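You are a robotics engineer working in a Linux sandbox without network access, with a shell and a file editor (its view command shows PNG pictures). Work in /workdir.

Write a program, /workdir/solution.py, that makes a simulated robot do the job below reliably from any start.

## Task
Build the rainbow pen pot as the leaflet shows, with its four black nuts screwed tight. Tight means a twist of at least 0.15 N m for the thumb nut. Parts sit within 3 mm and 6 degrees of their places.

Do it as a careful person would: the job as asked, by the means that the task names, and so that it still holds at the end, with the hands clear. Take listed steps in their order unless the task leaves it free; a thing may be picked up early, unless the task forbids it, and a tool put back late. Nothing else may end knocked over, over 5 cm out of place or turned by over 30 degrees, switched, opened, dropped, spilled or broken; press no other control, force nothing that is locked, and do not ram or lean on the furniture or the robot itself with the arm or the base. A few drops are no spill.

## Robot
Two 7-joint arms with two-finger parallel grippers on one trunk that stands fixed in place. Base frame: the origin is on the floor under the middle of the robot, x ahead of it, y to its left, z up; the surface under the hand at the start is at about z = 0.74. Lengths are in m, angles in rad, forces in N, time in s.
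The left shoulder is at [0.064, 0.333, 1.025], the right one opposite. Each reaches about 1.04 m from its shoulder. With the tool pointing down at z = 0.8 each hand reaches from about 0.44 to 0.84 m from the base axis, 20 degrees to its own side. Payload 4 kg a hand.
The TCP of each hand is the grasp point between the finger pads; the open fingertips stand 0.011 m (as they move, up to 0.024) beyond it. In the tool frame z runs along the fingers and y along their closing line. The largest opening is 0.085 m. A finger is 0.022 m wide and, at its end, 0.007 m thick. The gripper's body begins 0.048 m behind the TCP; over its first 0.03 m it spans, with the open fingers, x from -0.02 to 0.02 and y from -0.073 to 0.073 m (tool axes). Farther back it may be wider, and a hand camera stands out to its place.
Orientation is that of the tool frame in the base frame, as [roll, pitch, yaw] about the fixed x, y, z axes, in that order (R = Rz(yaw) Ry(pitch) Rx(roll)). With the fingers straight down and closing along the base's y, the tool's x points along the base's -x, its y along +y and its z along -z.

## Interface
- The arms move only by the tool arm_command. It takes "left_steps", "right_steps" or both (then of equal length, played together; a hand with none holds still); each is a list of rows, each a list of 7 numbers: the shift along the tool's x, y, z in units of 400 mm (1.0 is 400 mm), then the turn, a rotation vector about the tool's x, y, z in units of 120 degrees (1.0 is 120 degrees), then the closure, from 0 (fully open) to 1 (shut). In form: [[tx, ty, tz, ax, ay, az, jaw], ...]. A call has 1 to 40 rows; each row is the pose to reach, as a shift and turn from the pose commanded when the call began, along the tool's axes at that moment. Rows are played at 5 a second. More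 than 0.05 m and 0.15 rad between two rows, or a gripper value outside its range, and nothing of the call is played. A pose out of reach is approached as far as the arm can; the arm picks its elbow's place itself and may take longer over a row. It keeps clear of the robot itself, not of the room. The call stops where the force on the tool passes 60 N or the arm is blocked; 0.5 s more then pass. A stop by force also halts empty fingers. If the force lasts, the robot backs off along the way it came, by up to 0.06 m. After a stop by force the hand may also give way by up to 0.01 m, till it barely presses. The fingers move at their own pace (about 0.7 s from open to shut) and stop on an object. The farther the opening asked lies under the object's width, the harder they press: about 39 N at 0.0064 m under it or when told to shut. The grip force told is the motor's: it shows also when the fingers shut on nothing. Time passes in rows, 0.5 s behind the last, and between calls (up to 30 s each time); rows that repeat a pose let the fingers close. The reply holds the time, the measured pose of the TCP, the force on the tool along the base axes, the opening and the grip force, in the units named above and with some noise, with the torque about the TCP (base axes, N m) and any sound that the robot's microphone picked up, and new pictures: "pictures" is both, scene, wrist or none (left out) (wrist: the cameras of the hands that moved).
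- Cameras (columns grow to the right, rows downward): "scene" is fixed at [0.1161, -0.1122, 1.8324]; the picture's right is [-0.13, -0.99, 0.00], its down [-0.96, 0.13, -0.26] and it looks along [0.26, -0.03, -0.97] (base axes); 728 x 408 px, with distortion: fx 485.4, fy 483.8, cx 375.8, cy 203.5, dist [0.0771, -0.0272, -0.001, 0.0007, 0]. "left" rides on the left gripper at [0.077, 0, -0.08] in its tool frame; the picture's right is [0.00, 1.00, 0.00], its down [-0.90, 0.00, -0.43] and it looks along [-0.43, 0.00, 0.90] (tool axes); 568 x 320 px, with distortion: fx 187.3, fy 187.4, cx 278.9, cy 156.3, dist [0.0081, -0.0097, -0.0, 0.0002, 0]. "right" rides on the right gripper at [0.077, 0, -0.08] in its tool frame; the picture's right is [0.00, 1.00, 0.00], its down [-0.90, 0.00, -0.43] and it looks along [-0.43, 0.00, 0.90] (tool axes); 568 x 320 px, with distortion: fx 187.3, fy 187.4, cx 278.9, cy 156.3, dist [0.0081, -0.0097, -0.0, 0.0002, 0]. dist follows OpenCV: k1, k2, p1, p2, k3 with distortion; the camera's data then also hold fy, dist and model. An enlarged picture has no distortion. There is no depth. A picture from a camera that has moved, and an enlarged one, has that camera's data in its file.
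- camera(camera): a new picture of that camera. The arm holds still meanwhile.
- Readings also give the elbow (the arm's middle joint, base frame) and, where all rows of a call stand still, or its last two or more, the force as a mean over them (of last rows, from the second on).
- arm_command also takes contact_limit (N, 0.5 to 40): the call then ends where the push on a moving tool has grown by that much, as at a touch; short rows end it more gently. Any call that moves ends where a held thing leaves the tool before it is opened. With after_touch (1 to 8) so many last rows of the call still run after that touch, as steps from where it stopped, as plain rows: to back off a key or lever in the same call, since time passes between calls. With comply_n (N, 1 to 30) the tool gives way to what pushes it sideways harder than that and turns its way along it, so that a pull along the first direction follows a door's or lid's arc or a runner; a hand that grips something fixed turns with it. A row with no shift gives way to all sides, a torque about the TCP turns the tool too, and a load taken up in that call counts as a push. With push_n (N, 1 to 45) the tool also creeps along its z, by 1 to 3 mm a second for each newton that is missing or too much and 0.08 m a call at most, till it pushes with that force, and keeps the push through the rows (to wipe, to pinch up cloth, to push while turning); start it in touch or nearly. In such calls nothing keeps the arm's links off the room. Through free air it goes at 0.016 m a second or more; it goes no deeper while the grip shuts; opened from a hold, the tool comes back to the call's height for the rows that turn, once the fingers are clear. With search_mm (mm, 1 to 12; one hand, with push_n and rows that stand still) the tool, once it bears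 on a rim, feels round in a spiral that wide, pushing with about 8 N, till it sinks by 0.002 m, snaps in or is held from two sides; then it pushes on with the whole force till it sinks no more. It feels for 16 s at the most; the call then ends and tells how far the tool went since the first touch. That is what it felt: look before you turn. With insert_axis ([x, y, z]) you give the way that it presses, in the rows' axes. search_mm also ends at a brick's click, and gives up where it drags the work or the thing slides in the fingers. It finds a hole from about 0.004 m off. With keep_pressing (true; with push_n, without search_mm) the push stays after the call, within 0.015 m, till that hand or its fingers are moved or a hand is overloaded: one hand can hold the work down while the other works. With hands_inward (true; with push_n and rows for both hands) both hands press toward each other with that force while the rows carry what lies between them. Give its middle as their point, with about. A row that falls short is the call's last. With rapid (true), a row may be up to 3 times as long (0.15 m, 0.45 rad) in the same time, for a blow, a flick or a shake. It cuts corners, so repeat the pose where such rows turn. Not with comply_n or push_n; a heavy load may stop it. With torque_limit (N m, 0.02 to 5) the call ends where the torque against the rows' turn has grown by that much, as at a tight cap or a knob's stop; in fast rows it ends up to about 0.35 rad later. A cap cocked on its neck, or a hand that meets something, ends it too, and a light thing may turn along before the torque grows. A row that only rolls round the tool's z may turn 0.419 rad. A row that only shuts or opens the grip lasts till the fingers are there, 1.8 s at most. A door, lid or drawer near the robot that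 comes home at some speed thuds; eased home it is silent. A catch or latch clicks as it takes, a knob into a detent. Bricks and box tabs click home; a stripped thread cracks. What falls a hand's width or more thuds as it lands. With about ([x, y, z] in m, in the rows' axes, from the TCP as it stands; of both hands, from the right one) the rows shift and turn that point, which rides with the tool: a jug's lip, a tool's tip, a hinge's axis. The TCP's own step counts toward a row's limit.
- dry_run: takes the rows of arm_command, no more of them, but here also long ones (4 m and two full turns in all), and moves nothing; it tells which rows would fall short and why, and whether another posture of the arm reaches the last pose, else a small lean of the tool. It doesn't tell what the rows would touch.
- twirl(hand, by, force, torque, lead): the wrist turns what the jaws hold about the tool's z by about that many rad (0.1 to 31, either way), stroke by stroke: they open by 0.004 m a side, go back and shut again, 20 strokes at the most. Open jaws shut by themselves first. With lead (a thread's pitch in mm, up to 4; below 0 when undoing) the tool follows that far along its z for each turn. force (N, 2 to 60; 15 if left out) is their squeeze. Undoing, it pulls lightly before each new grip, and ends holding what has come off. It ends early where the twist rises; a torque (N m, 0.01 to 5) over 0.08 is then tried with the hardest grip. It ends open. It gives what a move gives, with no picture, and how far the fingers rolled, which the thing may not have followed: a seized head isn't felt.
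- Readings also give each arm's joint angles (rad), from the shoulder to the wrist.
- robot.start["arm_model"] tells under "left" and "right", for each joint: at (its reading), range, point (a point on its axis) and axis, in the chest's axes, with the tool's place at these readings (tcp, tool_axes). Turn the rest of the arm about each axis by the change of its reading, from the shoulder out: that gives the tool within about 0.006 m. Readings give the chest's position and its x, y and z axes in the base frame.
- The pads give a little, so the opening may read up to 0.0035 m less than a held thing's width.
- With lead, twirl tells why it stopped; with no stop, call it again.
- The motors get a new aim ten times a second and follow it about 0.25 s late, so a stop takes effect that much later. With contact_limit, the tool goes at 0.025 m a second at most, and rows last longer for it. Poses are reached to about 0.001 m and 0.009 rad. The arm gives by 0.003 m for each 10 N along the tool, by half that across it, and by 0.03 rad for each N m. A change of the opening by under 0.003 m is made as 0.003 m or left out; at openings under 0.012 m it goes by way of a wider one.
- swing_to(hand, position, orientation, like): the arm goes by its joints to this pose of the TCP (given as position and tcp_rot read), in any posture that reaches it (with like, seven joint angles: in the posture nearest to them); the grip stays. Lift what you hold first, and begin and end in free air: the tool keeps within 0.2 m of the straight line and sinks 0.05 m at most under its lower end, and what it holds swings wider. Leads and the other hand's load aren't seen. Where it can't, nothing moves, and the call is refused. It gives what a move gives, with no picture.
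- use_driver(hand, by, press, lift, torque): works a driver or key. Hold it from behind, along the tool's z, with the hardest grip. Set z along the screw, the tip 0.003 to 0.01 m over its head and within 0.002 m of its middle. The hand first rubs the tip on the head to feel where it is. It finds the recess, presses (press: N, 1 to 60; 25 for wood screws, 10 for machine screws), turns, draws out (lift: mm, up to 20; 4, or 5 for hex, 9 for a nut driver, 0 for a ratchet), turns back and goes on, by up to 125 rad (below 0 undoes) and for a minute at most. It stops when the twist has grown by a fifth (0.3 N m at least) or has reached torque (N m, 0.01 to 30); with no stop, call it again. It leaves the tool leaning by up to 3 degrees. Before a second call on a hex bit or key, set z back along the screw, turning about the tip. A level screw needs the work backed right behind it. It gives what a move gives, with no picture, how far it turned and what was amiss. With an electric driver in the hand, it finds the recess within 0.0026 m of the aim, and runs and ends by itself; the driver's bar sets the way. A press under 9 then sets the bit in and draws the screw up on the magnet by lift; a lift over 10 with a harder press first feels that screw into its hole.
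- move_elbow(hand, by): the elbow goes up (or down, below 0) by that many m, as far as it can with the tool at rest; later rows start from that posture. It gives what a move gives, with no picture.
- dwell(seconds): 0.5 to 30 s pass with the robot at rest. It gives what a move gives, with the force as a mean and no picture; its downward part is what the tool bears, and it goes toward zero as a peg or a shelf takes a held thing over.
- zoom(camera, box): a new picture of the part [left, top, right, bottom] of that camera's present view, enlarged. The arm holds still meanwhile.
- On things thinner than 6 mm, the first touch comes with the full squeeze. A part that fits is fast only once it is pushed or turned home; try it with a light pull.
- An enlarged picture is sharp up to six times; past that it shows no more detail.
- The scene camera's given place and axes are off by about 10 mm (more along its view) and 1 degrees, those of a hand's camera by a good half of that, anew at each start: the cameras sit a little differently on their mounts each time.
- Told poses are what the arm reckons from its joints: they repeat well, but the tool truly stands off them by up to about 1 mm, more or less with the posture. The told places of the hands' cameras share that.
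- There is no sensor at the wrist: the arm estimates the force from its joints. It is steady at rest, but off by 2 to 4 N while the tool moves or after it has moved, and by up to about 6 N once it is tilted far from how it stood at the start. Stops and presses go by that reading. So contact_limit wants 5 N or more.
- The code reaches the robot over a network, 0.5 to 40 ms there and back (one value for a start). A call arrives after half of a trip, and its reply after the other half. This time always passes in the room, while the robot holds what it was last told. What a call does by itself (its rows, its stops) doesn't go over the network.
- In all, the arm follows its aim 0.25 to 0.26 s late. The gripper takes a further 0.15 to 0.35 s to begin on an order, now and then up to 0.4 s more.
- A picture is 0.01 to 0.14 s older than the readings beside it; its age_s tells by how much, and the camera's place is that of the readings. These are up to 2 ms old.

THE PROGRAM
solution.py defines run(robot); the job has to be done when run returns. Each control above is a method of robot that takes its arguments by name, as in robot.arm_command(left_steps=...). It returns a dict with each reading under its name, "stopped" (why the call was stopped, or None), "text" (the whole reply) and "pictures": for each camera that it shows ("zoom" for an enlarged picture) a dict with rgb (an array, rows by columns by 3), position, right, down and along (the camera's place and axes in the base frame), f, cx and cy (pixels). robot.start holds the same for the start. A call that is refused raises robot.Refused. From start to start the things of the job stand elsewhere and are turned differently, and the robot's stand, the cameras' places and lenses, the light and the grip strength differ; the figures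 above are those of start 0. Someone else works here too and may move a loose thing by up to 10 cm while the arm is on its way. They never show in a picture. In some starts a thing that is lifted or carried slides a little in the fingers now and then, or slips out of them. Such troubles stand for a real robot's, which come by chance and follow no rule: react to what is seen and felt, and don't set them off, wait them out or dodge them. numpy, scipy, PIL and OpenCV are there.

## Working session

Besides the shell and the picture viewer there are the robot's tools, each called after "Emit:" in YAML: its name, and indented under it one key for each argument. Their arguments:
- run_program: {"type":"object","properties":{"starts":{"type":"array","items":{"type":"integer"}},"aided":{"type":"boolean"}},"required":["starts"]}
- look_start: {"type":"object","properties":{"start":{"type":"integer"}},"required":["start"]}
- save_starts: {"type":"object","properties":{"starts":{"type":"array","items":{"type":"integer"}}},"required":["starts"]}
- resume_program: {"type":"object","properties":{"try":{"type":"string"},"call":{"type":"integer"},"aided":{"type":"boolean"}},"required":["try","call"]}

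Start 0 reads:
time: 0.0
left_position: [0.3733, -0.0421, 1.0292]
left_tcp_rot: [-3.141, 0.0, 3.142]
left_ft_force: [0.0, 0.0, 0.0]
left_moment: [0.0, 0.0, 0.0]
left_grip_width: 0.0851
left_grasp_force: 0.0
left_joint angles: [0.92, 0.438, 0.082, 1.347, -0.037, 1.358, 2.304]
left_elbow: [0.173, 0.1911, 1.4051]
right_position: [0.4528, -0.5269, 1.0945]
right_tcp_rot: [-3.14, 0.0, 3.141]
right_ft_force: [0.0, 0.0, 0.0]
right_moment: [0.0, 0.0, 0.0]
right_grip_width: 0.0851
right_grasp_force: 0.0
right_joint angles: [0.117, 0.37, 0.883, 1.361, -0.283, 1.539, -2.402]
right_elbow: [0.2159, -0.3192, 1.4151]
chest position: [0.0002, 0.0, 1.0248]
chest axes: [[1.0, -0.0002, 0.0], [0.0002, 1.0, 0.0], [0.0, 0.0, 1.0]]
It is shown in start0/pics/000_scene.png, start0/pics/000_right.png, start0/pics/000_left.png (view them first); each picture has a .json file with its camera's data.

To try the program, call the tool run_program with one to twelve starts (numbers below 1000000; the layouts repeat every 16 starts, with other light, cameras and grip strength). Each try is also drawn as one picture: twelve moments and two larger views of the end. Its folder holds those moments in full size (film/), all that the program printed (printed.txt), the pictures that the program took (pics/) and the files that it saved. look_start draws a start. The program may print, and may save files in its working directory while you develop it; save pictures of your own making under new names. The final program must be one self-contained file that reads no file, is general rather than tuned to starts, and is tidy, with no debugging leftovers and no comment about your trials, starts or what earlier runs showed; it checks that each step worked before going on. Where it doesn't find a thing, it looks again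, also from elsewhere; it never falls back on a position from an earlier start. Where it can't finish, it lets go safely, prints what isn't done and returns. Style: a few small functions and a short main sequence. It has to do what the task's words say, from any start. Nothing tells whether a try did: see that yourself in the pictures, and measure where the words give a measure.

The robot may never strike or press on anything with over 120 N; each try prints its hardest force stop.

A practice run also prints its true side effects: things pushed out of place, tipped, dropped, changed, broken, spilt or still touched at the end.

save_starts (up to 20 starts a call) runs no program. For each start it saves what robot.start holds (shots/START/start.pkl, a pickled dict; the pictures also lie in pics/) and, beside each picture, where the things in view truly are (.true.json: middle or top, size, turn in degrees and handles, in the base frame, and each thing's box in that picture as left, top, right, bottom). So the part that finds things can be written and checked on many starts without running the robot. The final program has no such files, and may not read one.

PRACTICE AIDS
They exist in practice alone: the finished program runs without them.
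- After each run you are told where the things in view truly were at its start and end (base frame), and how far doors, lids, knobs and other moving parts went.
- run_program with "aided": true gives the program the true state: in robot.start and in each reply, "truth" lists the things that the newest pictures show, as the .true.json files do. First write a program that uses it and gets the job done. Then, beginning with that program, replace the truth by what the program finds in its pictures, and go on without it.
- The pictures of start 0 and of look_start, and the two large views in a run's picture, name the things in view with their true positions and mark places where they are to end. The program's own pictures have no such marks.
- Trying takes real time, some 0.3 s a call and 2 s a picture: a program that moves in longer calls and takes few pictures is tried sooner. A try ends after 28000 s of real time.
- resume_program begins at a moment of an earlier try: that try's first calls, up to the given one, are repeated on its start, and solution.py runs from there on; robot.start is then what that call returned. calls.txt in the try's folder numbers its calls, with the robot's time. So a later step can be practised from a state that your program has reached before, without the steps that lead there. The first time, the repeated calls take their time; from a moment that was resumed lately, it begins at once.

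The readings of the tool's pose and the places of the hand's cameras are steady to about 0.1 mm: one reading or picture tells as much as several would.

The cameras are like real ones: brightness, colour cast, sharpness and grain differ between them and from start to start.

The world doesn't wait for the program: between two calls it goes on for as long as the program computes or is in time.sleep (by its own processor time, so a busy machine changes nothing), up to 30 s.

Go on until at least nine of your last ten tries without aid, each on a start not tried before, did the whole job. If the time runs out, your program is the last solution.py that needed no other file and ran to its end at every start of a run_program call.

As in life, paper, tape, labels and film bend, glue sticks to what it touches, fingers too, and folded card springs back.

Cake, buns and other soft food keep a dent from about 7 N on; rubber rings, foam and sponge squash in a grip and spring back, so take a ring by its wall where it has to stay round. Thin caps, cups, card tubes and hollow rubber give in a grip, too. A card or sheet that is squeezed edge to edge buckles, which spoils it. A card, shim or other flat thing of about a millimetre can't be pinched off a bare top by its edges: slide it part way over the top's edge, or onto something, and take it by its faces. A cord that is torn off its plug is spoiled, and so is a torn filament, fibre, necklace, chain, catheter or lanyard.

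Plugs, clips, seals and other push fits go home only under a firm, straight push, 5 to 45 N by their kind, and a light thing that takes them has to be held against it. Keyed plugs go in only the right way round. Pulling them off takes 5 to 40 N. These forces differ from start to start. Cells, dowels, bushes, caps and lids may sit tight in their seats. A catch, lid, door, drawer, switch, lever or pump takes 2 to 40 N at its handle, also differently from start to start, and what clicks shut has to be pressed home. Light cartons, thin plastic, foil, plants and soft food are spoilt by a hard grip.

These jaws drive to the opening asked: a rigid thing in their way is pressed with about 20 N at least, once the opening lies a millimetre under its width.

```bash
cd /workdir; ls -laR . | head -50; cat start0/pics/*.json; nproc; free -g; python3 -V
```

```text
.:
total 16
drwxr-xr-x  4 agent agent 4096 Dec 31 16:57 .
drwxr-xr-x 22 root  root  4096 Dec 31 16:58 ..
drwxr-xr-x  2 agent agent 4096 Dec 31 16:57 pics
drwxr-xr-x  3 agent agent 4096 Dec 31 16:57 start0

./pics:
total 8
drwxr-xr-x 2 agent agent 4096 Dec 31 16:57 .
drwxr-xr-x 4 agent agent 4096 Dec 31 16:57 ..

./start0:
total 12
drwxr-xr-x 3 agent agent 4096 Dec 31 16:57 .
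drwxr-xr-x 4 agent agent 4096 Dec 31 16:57 ..
drwxr-xr-x 2 agent agent 4096 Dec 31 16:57 pics

./start0/pics:
total 928
drwxr-xr-x 2 agent agent   4096 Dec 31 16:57 .
drwxr-xr-x 3 agent agent   4096 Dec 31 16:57 ..
-rw-r--r-- 1 agent agent    269 Jan  1  1970 000_left.json
-rw-r--r-- 1 agent agent 272546 Jan  1  1970 000_left.png
-rw-r--r-- 1 agent agent    274 Jan  1  1970 000_right.json
-rw-r--r-- 1 agent agent 261311 Jan  1  1970 000_right.png
-rw-r--r-- 1 agent agent    278 Jan  1  1970 000_scene.json
-rw-r--r-- 1 agent agent 389967 Jan  1  1970 000_scene.png
{"position": [0.296, -0.0413, 1.1082], "right": [-0.0011, 1.0, -0.0001], "down": [0.903, 0.001, 0.4296], "along": [0.4296, 0.0004, -0.903], "f": 187.3, "cx": 278.9, "cy": 156.3, "fy": 187.4, "dist": [0.0081, -0.0097, -0.0, 0.0002, 0], "model": "radial", "age_s": 0.094}{"position": [0.3757, -0.5259, 1.1749], "right": [-0.0018, 1.0, -0.0011], "down": [0.9025, 0.0022, 0.4307], "along": [0.4307, -0.0003, -0.9025], "f": 187.3, "cx": 278.9, "cy": 156.3, "fy": 187.4, "dist": [0.0081, -0.0097, -0.0, 0.0002, 0], "model": "radial", "age_s": 0.065}{"position": [0.1161, -0.1122, 1.8324], "right": [-0.1304, -0.9915, 0.0], "down": [-0.9574, 0.1259, -0.2598], "along": [0.2575, -0.0339, -0.9657], "f": 485.4, "cx": 375.8, "cy": 203.5, "fy": 483.8, "dist": [0.0771, -0.0272, -0.001, 0.0007, 0], "model": "radial", "age_s": 0.089}2
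               total        used        free      shared  buff/cache   available
Mem:               3           0           3           0           0           3
Swap:              0           0           0
Python 3.13.15
```

View /workdir/start0/pics/000_scene.png

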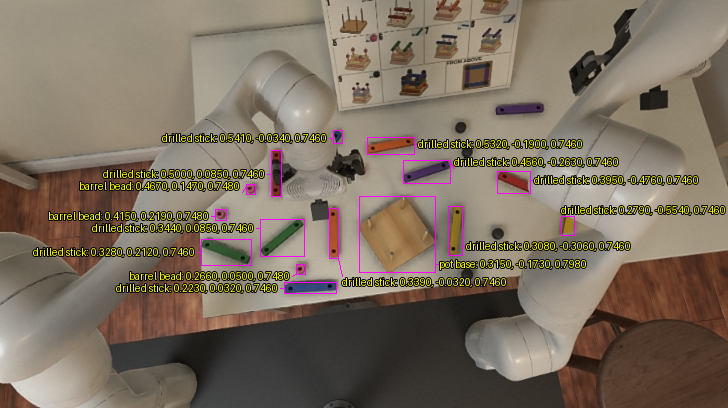

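View /workdir/start0/pics/000_left.png

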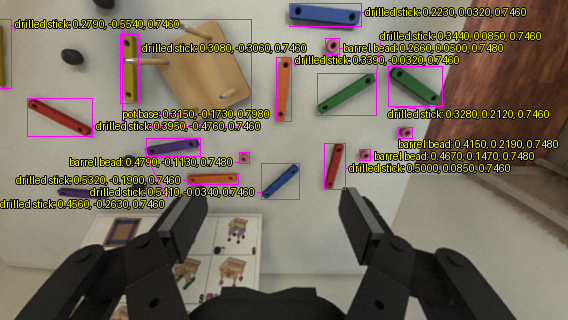

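View /workdir/start0/pics/000_right.png

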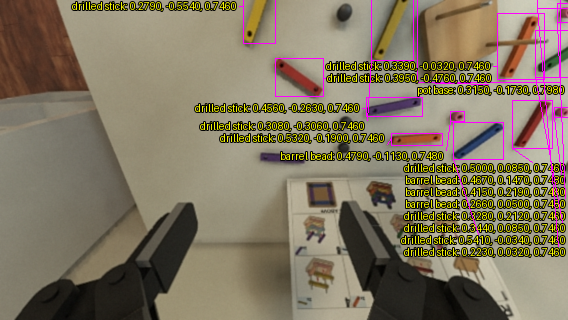

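Emit:
save_starts:
  starts: [0,1,2,3,4,5,6,7,8,9,10,11,12,13,14,15]

```text
shots/0: start.pkl, pics/000_scene.true.json, pics/000_right.true.json, pics/000_left.true.json
shots/1: start.pkl, pics/000_scene.true.json, pics/000_right.true.json, pics/000_left.true.json
shots/2: start.pkl, pics/000_scene.true.json, pics/000_right.true.json, pics/000_left.true.json
shots/3: start.pkl, pics/000_scene.true.json, pics/000_right.true.json, pics/000_left.true.json
shots/4: start.pkl, pics/000_scene.true.json, pics/000_right.true.json, pics/000_left.true.json
shots/5: start.pkl, pics/000_scene.true.json, pics/000_right.true.json, pics/000_left.true.json
shots/6: start.pkl, pics/000_scene.true.json, pics/000_right.true.json, pics/000_left.true.json
shots/7: start.pkl, pics/000_scene.true.json, pics/000_right.true.json, pics/000_left.true.json
shots/8: start.pkl, pics/000_scene.true.json, pics/000_right.true.json, pics/000_left.true.json
shots/9: start.pkl, pics/000_scene.true.json, pics/000_right.true.json, pics/000_left.true.json
shots/10: start.pkl, pics/000_scene.true.json, pics/000_right.true.json, pics/000_left.true.json
shots/11: start.pkl, pics/000_scene.true.json, pics/000_right.true.json, pics/000_left.true.json
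shots/12: start.pkl, pics/000_scene.true.json, pics/000_right.true.json, pics/000_left.true.json
shots/13: start.pkl, pics/000_scene.true.json, pics/000_right.true.json, pics/000_left.true.json
shots/14: start.pkl, pics/000_scene.true.json, pics/000_right.true.json, pics/000_left.true.json
shots/15: start.pkl, pics/000_scene.true.json, pics/000_right.true.json, pics/000_left.true.json
```

```bash
cd /workdir; ls shots/0/pics; python3 -c "
import json,pickle
for c in ['scene','left','right']:
    d=json.load(open(f'shots/0/pics/000_{c}.true.json'))
    print(c)
    for x in (d if isinstance(d,list) else d.items()): print(x)
s=pickle.load(open('shots/0/start.pkl','rb'))
for k,v in s.items():
    if k!='pictures': print(k,v)
print({k:{kk:(vv if kk!='rgb' else vv.shape) for kk,vv in v.items()} for k,v in s['pictures'].items()})
"; pip list 2>/dev/null
```

```text
000_left.json
000_left.png
000_left.true.json
000_right.json
000_right.png
000_right.true.json
000_scene.json
000_scene.png
000_scene.true.json
scene
('time_s', 0.0)
('things', [{'name': 'pot base', 'centre': [0.315, -0.173, 0.798], 'size': [0.128, 0.128, 0.117], 'yaw': -155.0, 'tilt': 0, 'foot_top_z': [0.74, 0.857], 'box': [359, 196, 435, 272]}, {'name': 'drilled stick', 'centre': [0.395, -0.476, 0.746], 'size': [0.112, 0.018, 0.012], 'yaw': -123.0, 'tilt': 0, 'foot_top_z': [0.74, 0.752], 'box': [497, 171, 530, 193]}, {'name': 'drilled stick', 'centre': [0.5, 0.085, 0.746], 'size': [0.112, 0.018, 0.012], 'yaw': 175.0, 'tilt': 0, 'foot_top_z': [0.74, 0.752], 'box': [271, 150, 281, 196]}, {'name': 'drilled stick', 'centre': [0.532, -0.19, 0.746], 'size': [0.112, 0.018, 0.012], 'yaw': -86.0, 'tilt': 0, 'foot_top_z': [0.74, 0.752], 'box': [367, 137, 414, 154]}, {'name': 'drilled stick', 'centre': [0.339, -0.032, 0.746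], 'size': [0.112, 0.018, 0.012], 'yaw': -5.0, 'tilt': 0, 'foot_top_z': [0.74, 0.752], 'box': [329, 208, 338, 258]}, {'name': 'drilled stick', 'centre': [0.279, -0.554, 0.746], 'size': [0.112, 0.018, 0.012], 'yaw': -25.0, 'tilt': 0, 'foot_top_z': [0.74, 0.752], 'box': [561, 216, 574, 235]}, {'name': 'drilled stick', 'centre': [0.308, -0.306, 0.746], 'size': [0.112, 0.018, 0.012], 'yaw': -16.0, 'tilt': 0, 'foot_top_z': [0.74, 0.752], 'box': [448, 206, 462, 255]}, {'name': 'barrel bead', 'centre': [0.467, 0.147, 0.748], 'size': [0.021, 0.021, 0.016], 'yaw': -4.0, 'tilt': 0, 'foot_top_z': [0.74, 0.756], 'box': [246, 184, 255, 194]}, {'name': 'barrel bead', 'centre': [0.479, -0.113, 0.748], 'size': [0.021, 0.021, 0.016], 'yaw': 99.0, 'tilt': 0, 'foot_top_z': [0.74, 0.756]}, {'name': 'barrel bead', 'centre': [0.415, 0.219, 0.748], 'size': [0.021, 0.021, 0.016], 'yaw': -101.0, 'tilt': 0, 'foot_top_z': [0.74, 0.756], 'box': [215, 209, 226, 220]}, {'name': 'barrel bead', 'centre': [0.266, 0.05, 0.748], 'size': [0.021, 0.021, 0.016], 'yaw': -165.0, 'tilt': 0, 'foot_top_z': [0.74, 0.756], 'box': [296, 264, 305, 274]}, {'name': 'drilled stick', 'centre': [0.328, 0.212, 0.746], 'size': [0.112, 0.018, 0.012], 'yaw': 62.0, 'tilt': 0, 'foot_top_z': [0.74, 0.752], 'box': [201, 239, 251, 265]}, {'name': 'drilled stick', 'centre': [0.344, 0.085, 0.746], 'size': [0.112, 0.018, 0.012], 'yaw': 124.0, 'tilt': 0, 'foot_top_z': [0.74, 0.752], 'box': [260, 219, 304, 256]}, {'name': 'drilled stick', 'centre': [0.541, -0.034, 0.746], 'size': [0.112, 0.018, 0.012], 'yaw': -43.0, 'tilt': 0, 'foot_top_z': [0.74, 0.752], 'box': [333, 130, 342, 143]}, {'name': 'drilled stick', 'centre': [0.223, 0.032, 0.746], 'size': [0.112, 0.018, 0.012], 'yaw': -94.0, 'tilt': 0, 'foot_top_z': [0.74, 0.752], 'box': [284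, 282, 336, 293]}, {'name': 'drilled stick', 'centre': [0.456, -0.263, 0.746], 'size': [0.112, 0.018, 0.012], 'yaw': -79.0, 'tilt': 0, 'foot_top_z': [0.74, 0.752], 'box': [403, 160, 450, 183]}])
left
('time_s', 0.0)
('things', [{'name': 'pot base', 'centre': [0.315, -0.173, 0.798], 'size': [0.128, 0.128, 0.117], 'yaw': -155.0, 'tilt': 0, 'foot_top_z': [0.74, 0.857], 'box': [122, 19, 251, 126]}, {'name': 'drilled stick', 'centre': [0.395, -0.476, 0.746], 'size': [0.112, 0.018, 0.012], 'yaw': -123.0, 'tilt': 0, 'foot_top_z': [0.74, 0.752], 'box': [27, 98, 92, 136]}, {'name': 'drilled stick', 'centre': [0.5, 0.085, 0.746], 'size': [0.112, 0.018, 0.012], 'yaw': 175.0, 'tilt': 0, 'foot_top_z': [0.74, 0.752], 'box': [324, 143, 345, 189]}, {'name': 'drilled stick', 'centre': [0.532, -0.19, 0.746], 'size': [0.112, 0.018, 0.012], 'yaw': -86.0, 'tilt': 0, 'foot_top_z': [0.74, 0.752], 'box': [187, 173, 238, 184]}, {'name': 'drilled stick', 'centre': [0.339, -0.032, 0.746], 'size': [0.112, 0.018, 0.012], 'yaw': -5.0, 'tilt': 0, 'foot_top_z': [0.74, 0.752], 'box': [276, 57, 291, 121]}, {'name': 'drilled stick', 'centre': [0.279, -0.554, 0.746], 'size': [0.112, 0.018, 0.012], 'yaw': -25.0, 'tilt': 0, 'foot_top_z': [0.74, 0.752], 'box': [-19, 19, 11, 88]}, {'name': 'drilled stick', 'centre': [0.308, -0.306, 0.746], 'size': [0.112, 0.018, 0.012], 'yaw': -16.0, 'tilt': 0, 'foot_top_z': [0.74, 0.752], 'box': [120, 34, 138, 103]}, {'name': 'barrel bead', 'centre': [0.467, 0.147, 0.748], 'size': [0.021, 0.021, 0.016], 'yaw': -4.0, 'tilt': 0, 'foot_top_z': [0.74, 0.756], 'box': [359, 149, 370, 160]}, {'name': 'barrel bead', 'centre': [0.479, -0.113, 0.748], 'size': [0.021, 0.021, 0.016], 'yaw': 99.0, 'tilt': 0, 'foot_top_z': [0.74, 0.756], 'box': [239, 152, 249, 163]}, {'name': 'barrel bead',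 'centre': [0.415, 0.219, 0.748], 'size': [0.021, 0.021, 0.016], 'yaw': -101.0, 'tilt': 0, 'foot_top_z': [0.74, 0.756], 'box': [398, 127, 412, 138]}, {'name': 'barrel bead', 'centre': [0.266, 0.05, 0.748], 'size': [0.021, 0.021, 0.016], 'yaw': -165.0, 'tilt': 0, 'foot_top_z': [0.74, 0.756], 'box': [325, 38, 339, 54]}, {'name': 'drilled stick', 'centre': [0.328, 0.212, 0.746], 'size': [0.112, 0.018, 0.012], 'yaw': 62.0, 'tilt': 0, 'foot_top_z': [0.74, 0.752], 'box': [388, 66, 442, 106]}, {'name': 'drilled stick', 'centre': [0.344, 0.085, 0.746], 'size': [0.112, 0.018, 0.012], 'yaw': 124.0, 'tilt': 0, 'foot_top_z': [0.74, 0.752], 'box': [317, 73, 376, 115]}, {'name': 'drilled stick', 'centre': [0.541, -0.034, 0.746], 'size': [0.112, 0.018, 0.012], 'yaw': -43.0, 'tilt': 0, 'foot_top_z': [0.74, 0.752], 'box': [261, 163, 299, 199]}, {'name': 'drilled stick', 'centre': [0.223, 0.032, 0.746], 'size': [0.112, 0.018, 0.012], 'yaw': -94.0, 'tilt': 0, 'foot_top_z': [0.74, 0.752], 'box': [289, 3, 361, 26]}, {'name': 'drilled stick', 'centre': [0.456, -0.263, 0.746], 'size': [0.112, 0.018, 0.012], 'yaw': -79.0, 'tilt': 0, 'foot_top_z': [0.74, 0.752], 'box': [146, 138, 200, 156]}])
right
('time_s', 0.0)
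('things', [{'name': 'pot base', 'centre': [0.315, -0.173, 0.798], 'size': [0.128, 0.128, 0.117], 'yaw': -155.0, 'tilt': 0, 'foot_top_z': [0.74, 0.857], 'box': [417, -38, 560, 82]}, {'name': 'drilled stick', 'centre': [0.395, -0.476, 0.746], 'size': [0.112, 0.018, 0.012], 'yaw': -123.0, 'tilt': 0, 'foot_top_z': [0.74, 0.752], 'box': [275, 58, 323, 96]}, {'name': 'drilled stick', 'centre': [0.5, 0.085, 0.746], 'size': [0.112, 0.018, 0.012], 'yaw': 175.0, 'tilt': 0, 'foot_top_z': [0.74, 0.752], 'box': [512, 100, 552, 148]}, {'name': 'drilled stick', 'centre': [0.532, -0.19, 0.746], 'size': [0.112, 0.018, 0.012], 'yaw': -86.0, 'tilt': 0, 'foot_top_z': [0.74, 0.752], 'box': [391, 133, 442, 145]}, {'name': 'drilled stick', 'centre': [0.339, -0.032, 0.746], 'size': [0.112, 0.018, 0.012], 'yaw': -5.0, 'tilt': 0, 'foot_top_z': [0.74, 0.752], 'box': [497, 13, 544, 79]}, {'name': 'drilled stick', 'centre': [0.279, -0.554, 0.746], 'size': [0.112, 0.018, 0.012], 'yaw': -25.0, 'tilt': 0, 'foot_top_z': [0.74, 0.752], 'box': [243, -31, 275, 43]}, {'name': 'drilled stick', 'centre': [0.308, -0.306, 0.746], 'size': [0.112, 0.018, 0.012], 'yaw': -16.0, 'tilt': 0, 'foot_top_z': [0.74, 0.752], 'box': [371, -11, 413, 60]}, {'name': 'barrel bead', 'centre': [0.467, 0.147, 0.748], 'size': [0.021, 0.021, 0.016], 'yaw': -4.0, 'tilt': 0, 'foot_top_z': [0.74, 0.756], 'box': [554, 107, 569, 117]}, {'name': 'barrel bead', 'centre': [0.479, -0.113, 0.748], 'size': [0.021, 0.021, 0.016], 'yaw': 99.0, 'tilt': 0, 'foot_top_z': [0.74, 0.756], 'box': [450, 111, 464, 121]}, {'name': 'barrel bead', 'centre': [0.415, 0.219, 0.748], 'size': [0.021, 0.021, 0.016], 'yaw': -101.0, 'tilt': 0, 'foot_top_z': [0.74, 0.756], 'box': [586, 86, 598, 98]}, {'name': 'barrel bead', 'centre': [0.266, 0.05, 0.748], 'size': [0.021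, 0.021, 0.016], 'yaw': -165.0, 'tilt': 0, 'foot_top_z': [0.74, 0.756], 'box': [557, 3, 574, 22]}, {'name': 'drilled stick', 'centre': [0.328, 0.212, 0.746], 'size': [0.112, 0.018, 0.012], 'yaw': 62.0, 'tilt': 0, 'foot_top_z': [0.74, 0.752], 'box': [586, 35, 595, 59]}, {'name': 'drilled stick', 'centre': [0.344, 0.085, 0.746], 'size': [0.112, 0.018, 0.012], 'yaw': 124.0, 'tilt': 0, 'foot_top_z': [0.74, 0.752], 'box': [535, 30, 590, 77]}, {'name': 'drilled stick', 'centre': [0.541, -0.034, 0.746], 'size': [0.112, 0.018, 0.012], 'yaw': -43.0, 'tilt': 0, 'foot_top_z': [0.74, 0.752], 'box': [453, 122, 503, 159]}, {'name': 'drilled stick', 'centre': [0.223, 0.032, 0.746], 'size': [0.112, 0.018, 0.012], 'yaw': -94.0, 'tilt': 0, 'foot_top_z': [0.74, 0.752], 'box': [537, -28, 579, 8]}, {'name': 'drilled stick', 'centre': [0.456, -0.263, 0.746], 'size': [0.112, 0.018, 0.012], 'yaw': -79.0, 'tilt': 0, 'foot_top_z': [0.74, 0.752], 'box': [366, 97, 422, 116]}])
stopped None
text time: 0.0
left_position: [0.3733, -0.0421, 1.0292]
left_tcp_rot: [-3.141, 0.0, 3.142]
left_ft_force: [0.0, 0.0, 0.0]
left_moment: [0.0, 0.0, 0.0]
left_grip_width: 0.0851
left_grasp_force: 0.0
left_joint angles: [0.92, 0.438, 0.082, 1.347, -0.037, 1.358, 2.304]
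left_elbow: [0.173, 0.1911, 1.4051]
right_position: [0.4528, -0.5269, 1.0945]
right_tcp_rot: [-3.14, 0.0, 3.141]
right_ft_force: [0.0, 0.0, 0.0]
right_moment: [0.0, 0.0, 0.0]
right_grip_width: 0.0851
right_grasp_force: 0.0
right_joint angles: [0.117, 0.37, 0.883, 1.361, -0.283, 1.539, -2.402]
right_elbow: [0.2159, -0.3192, 1.4151]
chest position: [0.0002, 0.0, 1.0248]
chest axes: [[1.0, -0.0002, 0.0], [0.0002, 1.0, 0.0], [0.0, 0.0, 1.0]]
time 0.0
left_position [0.3733, -0.0421, 1.0292]
left_tcp_rot [-3.141, 0.0, 3.142]
left_ft_force [0.0, 0.0, 0.0]
left_moment [0.0, 0.0, 0.0]
left_grip_width 0.0851
left_grasp_force 0.0
left_joint angles [0.92, 0.438, 0.082, 1.347, -0.037, 1.358, 2.304]
left_elbow [0.173, 0.1911, 1.4051]
right_position [0.4528, -0.5269, 1.0945]
right_tcp_rot [-3.14, 0.0, 3.141]
right_ft_force [0.0, 0.0, 0.0]
right_moment [0.0, 0.0, 0.0]
right_grip_width 0.0851
right_grasp_force 0.0
right_joint angles [0.117, 0.37, 0.883, 1.361, -0.283, 1.539, -2.402]
right_elbow [0.2159, -0.3192, 1.4151]
chest position [0.0002, 0.0, 1.0248]
chest axes [[1.0, -0.0002, 0.0], [0.0002, 1.0, 0.0], [0.0, 0.0, 1.0]]
arm_model {'left': {'at': [0.91979, 0.43895, 0.08221, 1.34687, -0.0363, 1.35752, 2.30453], 'range': [[-3.05433, 3.05433], [-2.19911, 2.19911], [-3.05433, 3.05433], [0.03491, 2.53073], [-3.05433, 3.05433], [-2.04204, 2.04204], [-3.05433, 3.05433]], 'point': [[0.06, 0.33, -0.1284], [0.0643, 0.3333, 0.0], [0.1235, 0.266, 0.1904], [0.1729, 0.1907, 0.3807], [0.3045, 0.0351, 0.3362], [0.3737, -0.042, 0.3138], [0.3734, -0.0421, 0.1463]], 'axis': [[0.0, 0.0, -1.0], [0.7954, 0.6061, 0.0], [0.2576, -0.338, 0.9052], [0.7476, 0.6632, 0.0349], [0.654, -0.7262, -0.212], [0.743, 0.6693, -0.0005], [-0.0006, -0.0001, -1.0]], 'slides': [False, False, False, False, False, False, False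], 'tcp': [0.3733, -0.0421, 0.0043], 'tool_axes': [[-1.0, 0.0005, 0.0006], [0.0005, 1.0, -0.0001], [-0.0006, -0.0001, -1.0]]}, 'right': {'at': [0.11729, 0.36914, 0.88279, 1.36171, -0.28239, 1.53903, -2.40157], 'range': [[-3.05433, 3.05433], [-2.19911, 2.19911], [-3.05433, 3.05433], [0.03491, 2.53073], [-3.05433, 3.05433], [-2.04204, 2.04204], [-3.05433, 3.05433]], 'point': [[0.06, -0.33, -0.1284], [0.0606, -0.3353, 0.0], [0.1368, -0.3328, 0.1962], [0.2163, -0.3194, 0.3906], [0.3742, -0.4553, 0.3825], [0.4525, -0.5265, 0.3792], [0.4527, -0.5266, 0.2118]], 'axis': [[0.0, 0.0, 1.0], [-0.117, 0.9931, 0.0], [-0.3584, -0.0422, -0.9326], [0.6412, 0.715, -0.2788], [-0.7382, 0.6739, 0.0307], [0.6742, 0.7385, -0.0002], [-0.0007, 0.0009, 1.0]], 'slides': [False, False, False, False, False, False, False], 'tcp': [0.4528, -0.5267, 0.0697], 'tool_axes': [[-1.0, -0.0001, -0.0007], [-0.0001, 1.0, -0.0009], [0.0007, -0.0009, -1.0]]}}
{'scene': {'position': array([ 0.1161, -0.1122,  1.8324]), 'right': array([-0.1304, -0.9915,  0.    ]), 'down': array([-0.9574,  0.1259, -0.2598]), 'along': array([ 0.2575, -0.0339, -0.9657]), 'f': 485.4, 'cx': 375.8, 'cy': 203.5, 'fy': 483.8, 'dist': array([ 0.0771, -0.0272, -0.001 ,  0.0007,  0.    ]), 'model': 'radial', 'age_s': 0.089, 'rgb': (408, 728, 3)}, 'right': {'position': array([ 0.3757, -0.5259,  1.1749]), 'right': array([-0.0018,  1.    , -0.0011]), 'down': array([0.9025, 0.0022, 0.4307]), 'along': array([ 4.307e-01, -3.000e-04, -9.025e-01]), 'f': 187.3, 'cx': 278.9, 'cy': 156.3, 'fy': 187.4, 'dist': array([ 0.0081, -0.0097, -0.    ,  0.0002,  0.    ]), 'model': 'radial', 'age_s': 0.065, 'rgb': (320, 568, 3)}, 'left': {'position': array([ 0.296 , -0.0413,  1.1082]), 'right': array([-1.1e-03,  1.0e+00, -1.0e-04]), 'down': array([0.903 , 0.001 , 0.4296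]), 'along': array([ 4.296e-01,  4.000e-04, -9.030e-01]), 'f': 187.3, 'cx': 278.9, 'cy': 156.3, 'fy': 187.4, 'dist': array([ 0.0081, -0.0097, -0.    ,  0.0002,  0.    ]), 'model': 'radial', 'age_s': 0.094, 'rgb': (320, 568, 3)}}
```

```bash
cd /workdir; mkdir -p v; python3 -c "
import pickle,numpy as np,cv2
for j in range(4):
    ims=[pickle.load(open(f'shots/{i}/start.pkl','rb'))['pictures']['scene']['rgb'] for i in range(4*j,4*j+4)]
    im=np.vstack([np.hstack(ims[:2]),np.hstack(ims[2:])])
    cv2.imwrite(f'v/s{j}.png',im[:,:,::-1])
"
```

```text
(no output)
```

View /workdir/v/s0.png

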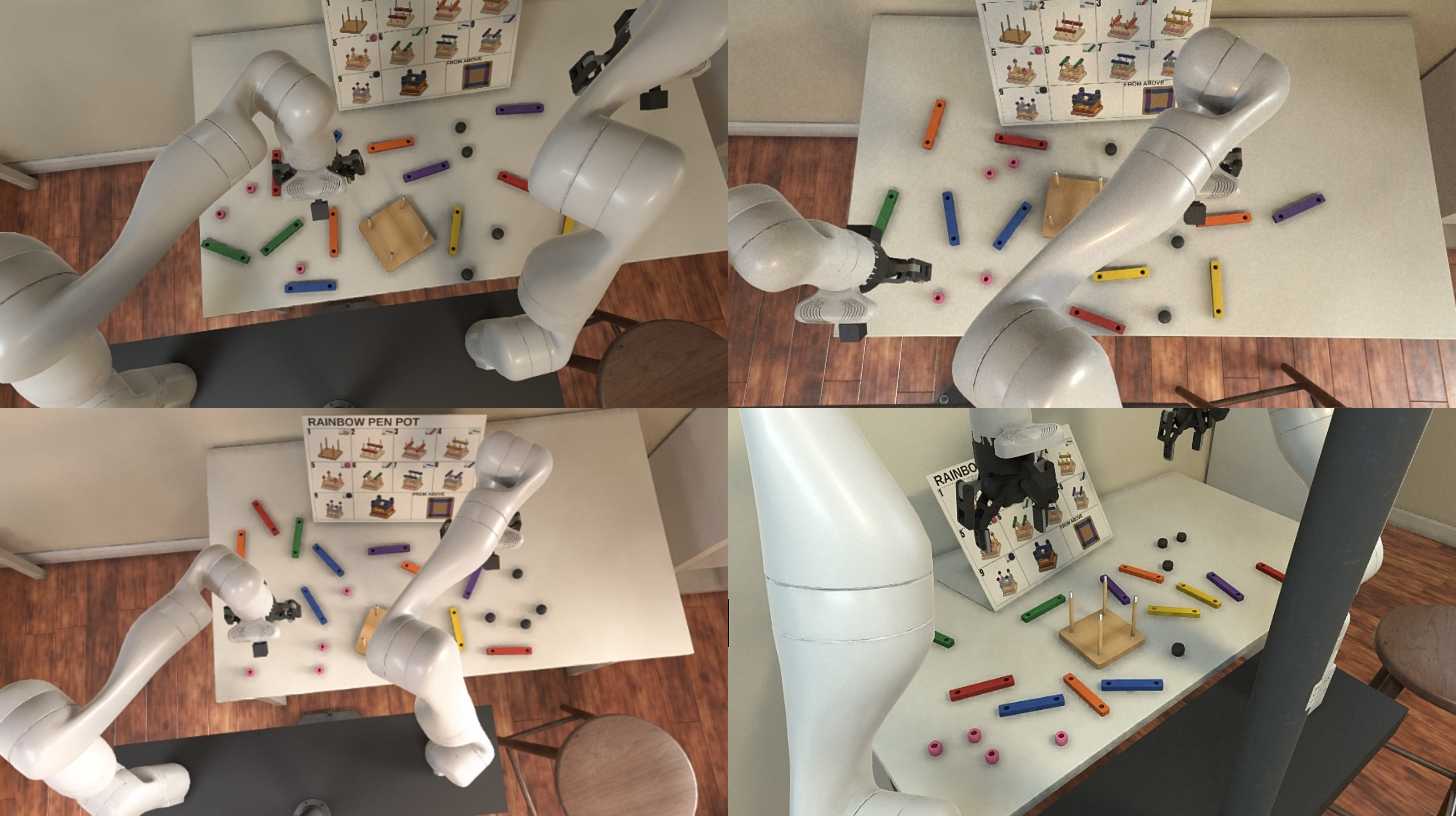

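View /workdir/v/s1.png

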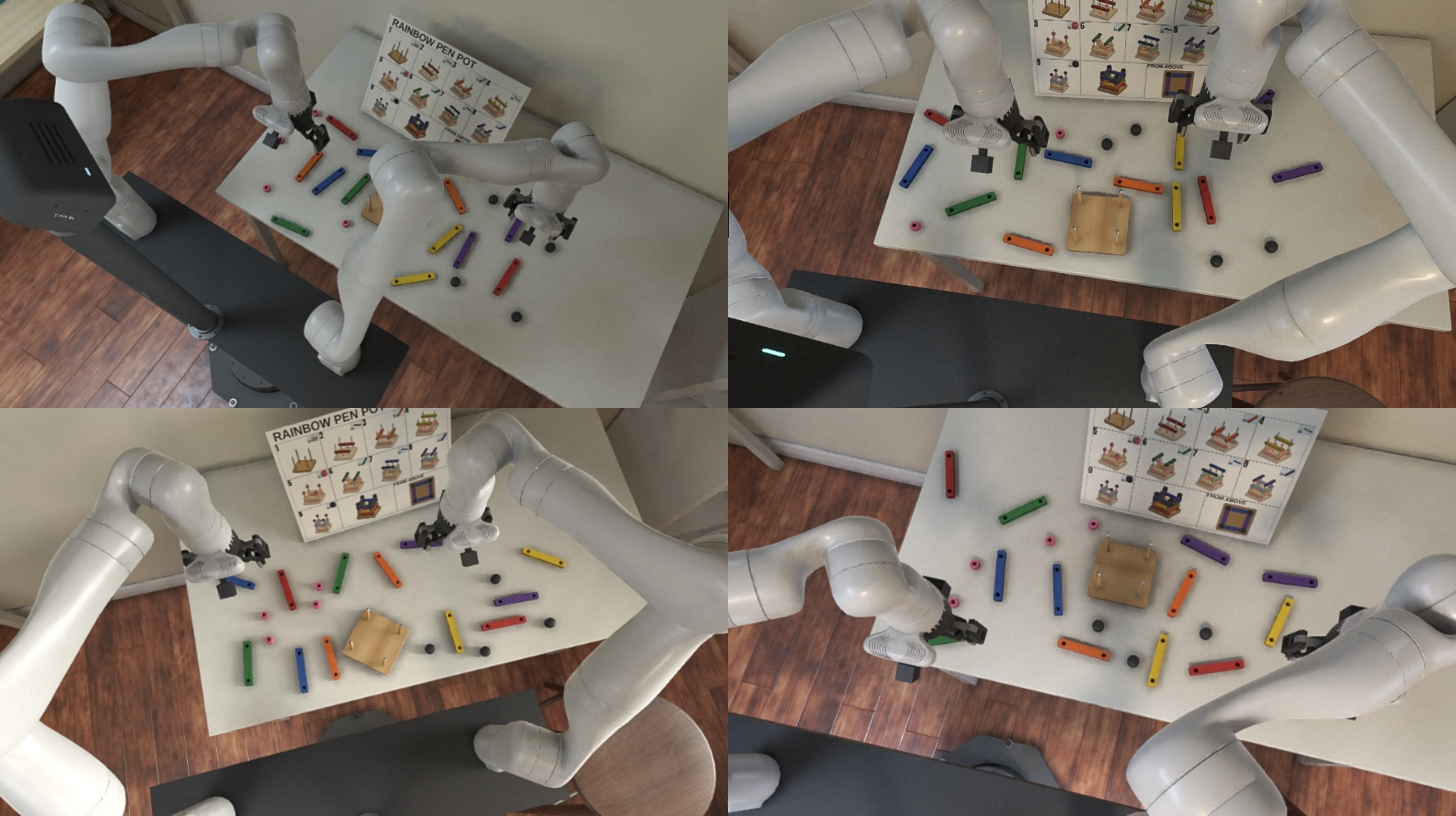

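View /workdir/v/s2.png

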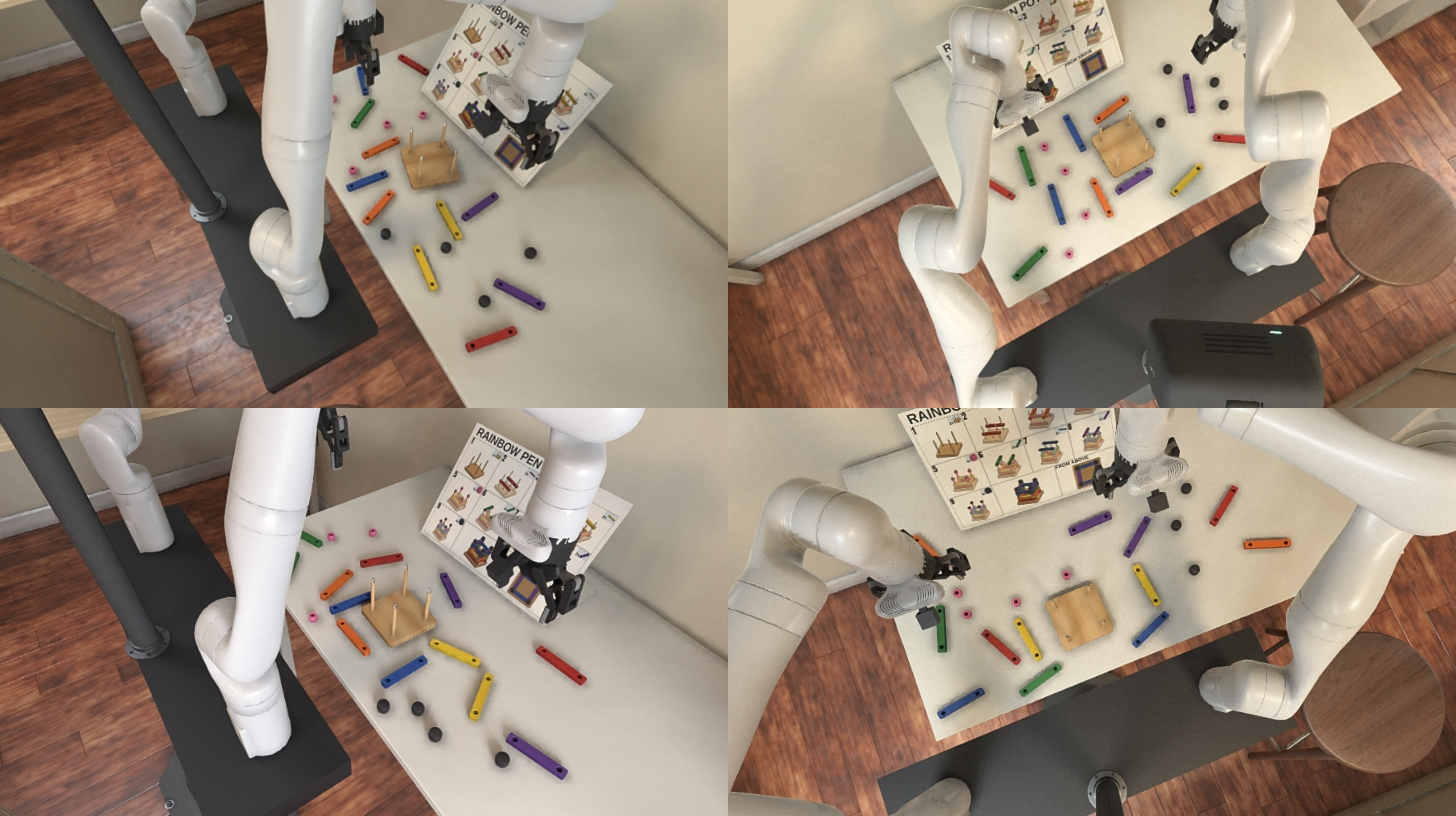

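View /workdir/v/s3.png

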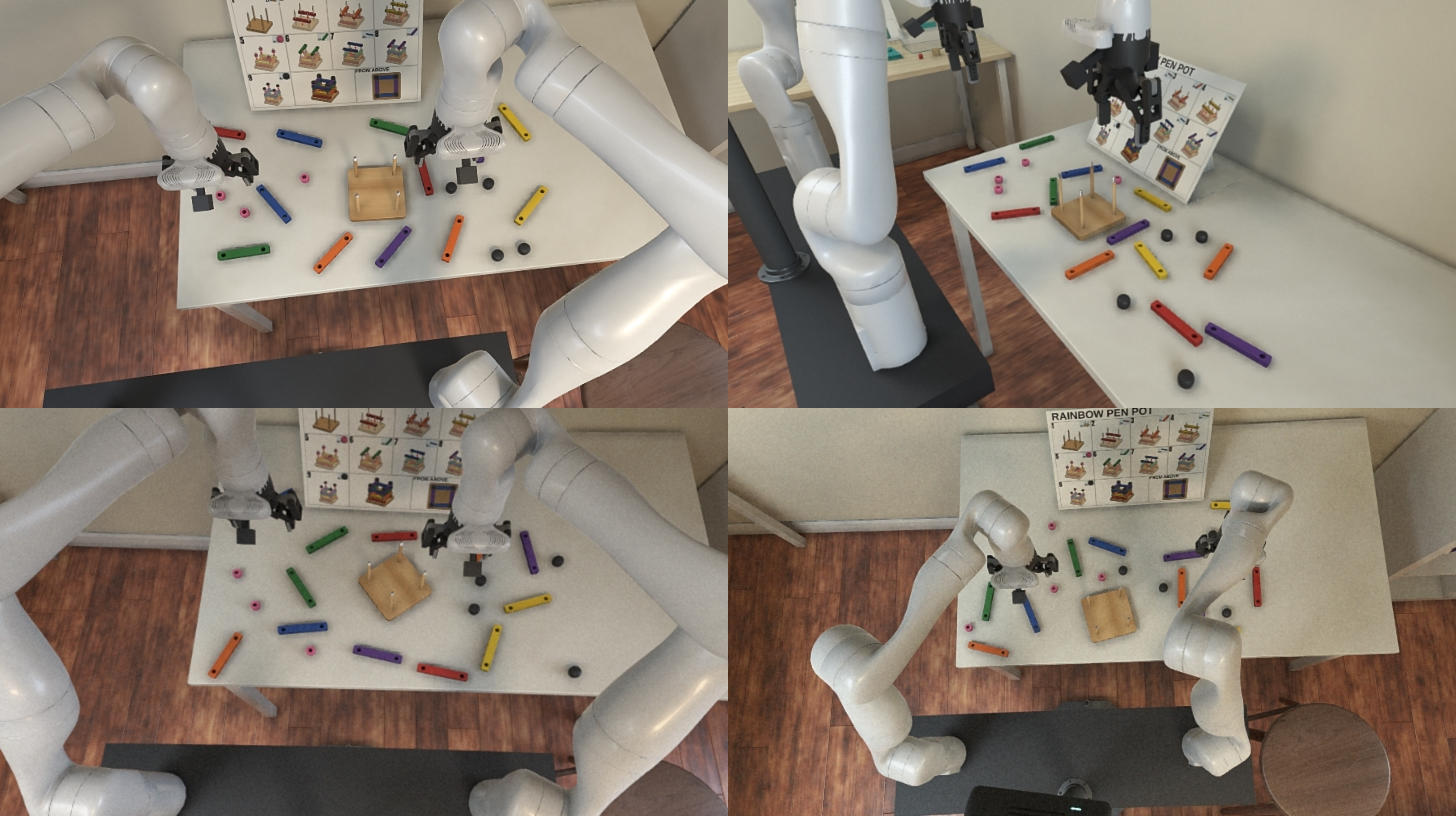

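```bash
cd /workdir; cat > solution.py <<'E'
import numpy as np, pickle
def run(robot):
    print(robot.start.keys())
    print(robot.start.get('truth'))
    for box in ([295,0,495,120],[300,20,400,80],[390,20,490,80],[300,60,400,120],[390,60,490,120],[320,45,380,85]):
        r=robot.zoom(camera='scene',box=box)
        print(r['text'])
        p=r['pictures']['zoom']
        print({k:(v if k!='rgb' else v.shape) for k,v in p.items()})
E
python3 -c "
import pickle,json,numpy as np
for i in range(16):
    s=pickle.load(open(f'shots/{i}/start.pkl','rb'))
    th=json.load(open(f'shots/{i}/pics/000_scene.true.json'))['things']
    b=[t for t in th if t['name']=='pot base'][0]
    c=np.array([t['centre'] for t in th])
    print(i,len(th),set(t['name'] for t in th),b['centre'],b['yaw'],b['size'],c.min(0),c.max(0))
    print('   ',s['left_position'],s['right_position'],s['left_tcp_rot'],s['right_tcp_rot'],s['pictures']['scene']['position'],s['pictures']['scene']['f'],s['pictures']['left']['f'],s['pictures']['left']['rgb'].shape, s['chest position'])
"
```

```text
0 16 {'drilled stick', 'barrel bead', 'pot base'} [0.315, -0.173, 0.798] -155.0 [0.128, 0.128, 0.117] [ 0.223 -0.554  0.746] [0.541 0.219 0.798]
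    [0.3733, -0.0421, 1.0292] [0.4528, -0.5269, 1.0945] [-3.141, 0.0, 3.142] [-3.14, 0.0, 3.141] [ 0.1161 -0.1122  1.8324] 485.4 187.3 (320, 568, 3) [0.0002, 0.0, 1.0248]
1 16 {'drilled stick', 'barrel bead', 'pot base'} [0.54, -0.242, 0.798] -7.0 [0.128, 0.128, 0.117] [ 0.319 -0.542  0.746] [0.727 0.146 0.798]
    [0.3753, 0.0275, 1.0014] [0.517, -0.4106, 1.055] [-3.142, 0.0, -3.14] [3.142, 0.002, -3.141] [ 0.2863 -0.2827  1.825 ] 542.4 187.3 (320, 568, 3) [0.0, 0.0001, 1.0248]
2 16 {'drilled stick', 'barrel bead', 'pot base'} [0.359, -0.22, 0.798] -118.0 [0.128, 0.128, 0.117] [ 0.29  -0.572  0.746] [0.717 0.137 0.798]
    [0.3754, 0.0281, 1.0042] [0.4721, -0.4059, 1.0943] [-3.142, 0.0, 3.141] [-3.14, 0.0, -3.141] [ 0.1023 -0.1699  2.1324] 546.1 187.3 (320, 568, 3) [-0.0, -0.0, 1.0247]
3 16 {'drilled stick', 'barrel bead', 'pot base'} [0.388, -0.176, 0.798] 89.0 [0.128, 0.128, 0.117] [ 0.243 -0.643  0.746] [0.618 0.199 0.798]
    [0.3762, 0.01, 1.0556] [0.5307, -0.5334, 1.0053] [-3.141, 0.0, -3.141] [-3.141, 0.0, 3.141] [-0.1828  0.3456  1.4048] 510.8 187.3 (320, 568, 3) [-0.0002, 0.0002, 1.0248]
4 16 {'drilled stick', 'barrel bead', 'pot base'} [0.455, -0.23, 0.798] -90.0 [0.128, 0.128, 0.117] [ 0.264 -0.583  0.746] [0.6   0.157 0.798]
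    [0.3743, -0.0347, 1.0573] [0.4815, -0.5676, 1.0081] [3.142, 0.0, -3.141] [3.142, 0.0, 3.14] [-0.0783 -0.5279  2.1096] 546.1 187.3 (320, 568, 3) [0.0001, -0.0, 1.0248]
5 16 {'drilled stick', 'barrel bead', 'pot base'} [0.351, -0.155, 0.798] -177.0 [0.128, 0.128, 0.117] [ 0.285 -0.478  0.746] [0.695 0.275 0.798]
    [0.3763, -0.0021, 1.041] [0.4301, -0.3334, 1.076] [-3.14, 0.002, 3.142] [-3.141, 0.002, 3.137] [ 0.021  -0.2223  1.8146] 510.3 187.3 (320, 568, 3) [0.0001, -0.0, 1.025]
6 16 {'drilled stick', 'barrel bead', 'pot base'} [0.365, -0.12, 0.798] 140.0 [0.128, 0.128, 0.117] [ 0.335 -0.597  0.746] [0.61  0.2   0.798]
    [0.5299, 0.122, 1.0174] [0.4951, -0.3068, 0.9877] [3.141, 0.0, -3.14] [-3.138, 0.0, -3.142] [ 0.1673 -0.077   1.835 ] 443.9 187.3 (320, 568, 3) [-0.0001, 0.0001, 1.0249]
7 16 {'drilled stick', 'barrel bead', 'pot base'} [0.619, -0.26, 0.798] -90.0 [0.128, 0.128, 0.117] [ 0.401 -0.6    0.746] [0.761 0.166 0.798]
    [0.376, -0.0136, 0.9944] [0.4595, -0.5961, 1.0261] [3.14, 0.0, 3.14] [-3.142, 0.0, 3.14] [ 0.2537 -0.3028  1.8622] 543.9 187.3 (320, 568, 3) [-0.0001, 0.0001, 1.0247]
8 16 {'drilled stick', 'barrel bead', 'pot base'} [0.487, -0.163, 0.798] -16.0 [0.128, 0.128, 0.117] [ 0.299 -0.601  0.746] [0.648 0.197 0.798]
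    [0.3761, -0.0001, 0.9927] [0.4838, -0.3733, 1.0596] [-3.141, 0.0, 3.142] [-3.141, 0.001, -3.141] [ 0.0389 -0.6862  1.6715] 438.4 187.3 (320, 568, 3) [-0.0001, 0.0002, 1.0247]
9 16 {'drilled stick', 'barrel bead', 'pot base'} [0.466, -0.193, 0.798] -89.0 [0.128, 0.128, 0.117] [ 0.282 -0.603  0.746] [0.575 0.168 0.798]
    [0.5428, 0.0225, 1.0768] [0.4655, -0.4201, 1.0672] [-3.141, 0.0, 3.142] [-3.14, 0.002, 3.141] [0.0695 0.0698 2.1277] 542.5 187.3 (320, 568, 3) [0.0001, -0.0001, 1.0247]
10 16 {'drilled stick', 'barrel bead', 'pot base'} [0.432, -0.236, 0.798] -92.0 [0.128, 0.128, 0.117] [ 0.269 -0.528  0.746] [0.638 0.156 0.798]
    [0.3734, -0.0426, 1.0798] [0.464, -0.5, 1.0235] [-3.14, 0.0, -3.14] [-3.141, -0.002, 3.139] [-0.0189 -0.7947  1.5611] 473.5 187.3 (320, 568, 3) [0.0001, 0.0001, 1.0248]
11 16 {'drilled stick', 'barrel bead', 'pot base'} [0.335, -0.087, 0.798] 1.0 [0.128, 0.128, 0.117] [ 0.23  -0.58   0.746] [0.614 0.238 0.798]
    [0.4419, 0.13, 1.0541] [0.4791, -0.2563, 1.0642] [-3.141, 0.0, -3.141] [3.141, 0.002, 3.14] [ 0.1863 -0.0682  1.8526] 462.3 187.3 (320, 568, 3) [-0.0, -0.0002, 1.0246]
12 16 {'drilled stick', 'barrel bead', 'pot base'} [0.499, -0.231, 0.798] -93.0 [0.128, 0.128, 0.117] [ 0.371 -0.587  0.746] [0.704 0.125 0.798]
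    [0.4562, 0.0531, 0.9885] [0.4233, -0.3411, 1.0654] [3.14, -0.002, -3.142] [-3.141, 0.002, -3.142] [ 0.0745 -0.1761  1.7943] 489.5 187.3 (320, 568, 3) [-0.0001, 0.0002, 1.0248]
13 16 {'drilled stick', 'barrel bead', 'pot base'} [0.518, -0.227, 0.798] -91.0 [0.128, 0.128, 0.117] [ 0.392 -0.672  0.746] [0.682 0.173 0.798]
    [0.3763, 0.0097, 1.0513] [0.4408, -0.4461, 1.0735] [-3.141, 0.0, -3.141] [-3.142, 0.002, -3.142] [ 0.0167 -0.9739  1.3959] 478.2 187.3 (320, 568, 3) [-0.0002, -0.0, 1.0247]
14 16 {'drilled stick', 'barrel bead', 'pot base'} [0.53, -0.13, 0.798] -144.0 [0.128, 0.128, 0.117] [ 0.327 -0.452  0.746] [0.753 0.244 0.798]
    [0.5302, 0.1204, 1.022] [0.4891, -0.2372, 1.012] [3.141, 0.0, 3.141] [3.142, 0.002, 3.14] [ 0.0812 -0.0894  1.806 ] 493.6 187.3 (320, 568, 3) [0.0001, 0.0001, 1.0248]
15 16 {'drilled stick', 'barrel bead', 'pot base'} [0.418, -0.104, 0.798] -167.0 [0.128, 0.128, 0.117] [ 0.335 -0.519  0.746] [0.73  0.284 0.798]
    [0.4539, 0.0744, 1.0703] [0.4997, -0.3787, 1.0211] [-3.142, 0.0, -3.141] [3.141, 0.0, 3.141] [ 0.106  -0.1016  2.2241] 546.1 187.3 (320, 568, 3) [0.0, 0.0, 1.0248]
```

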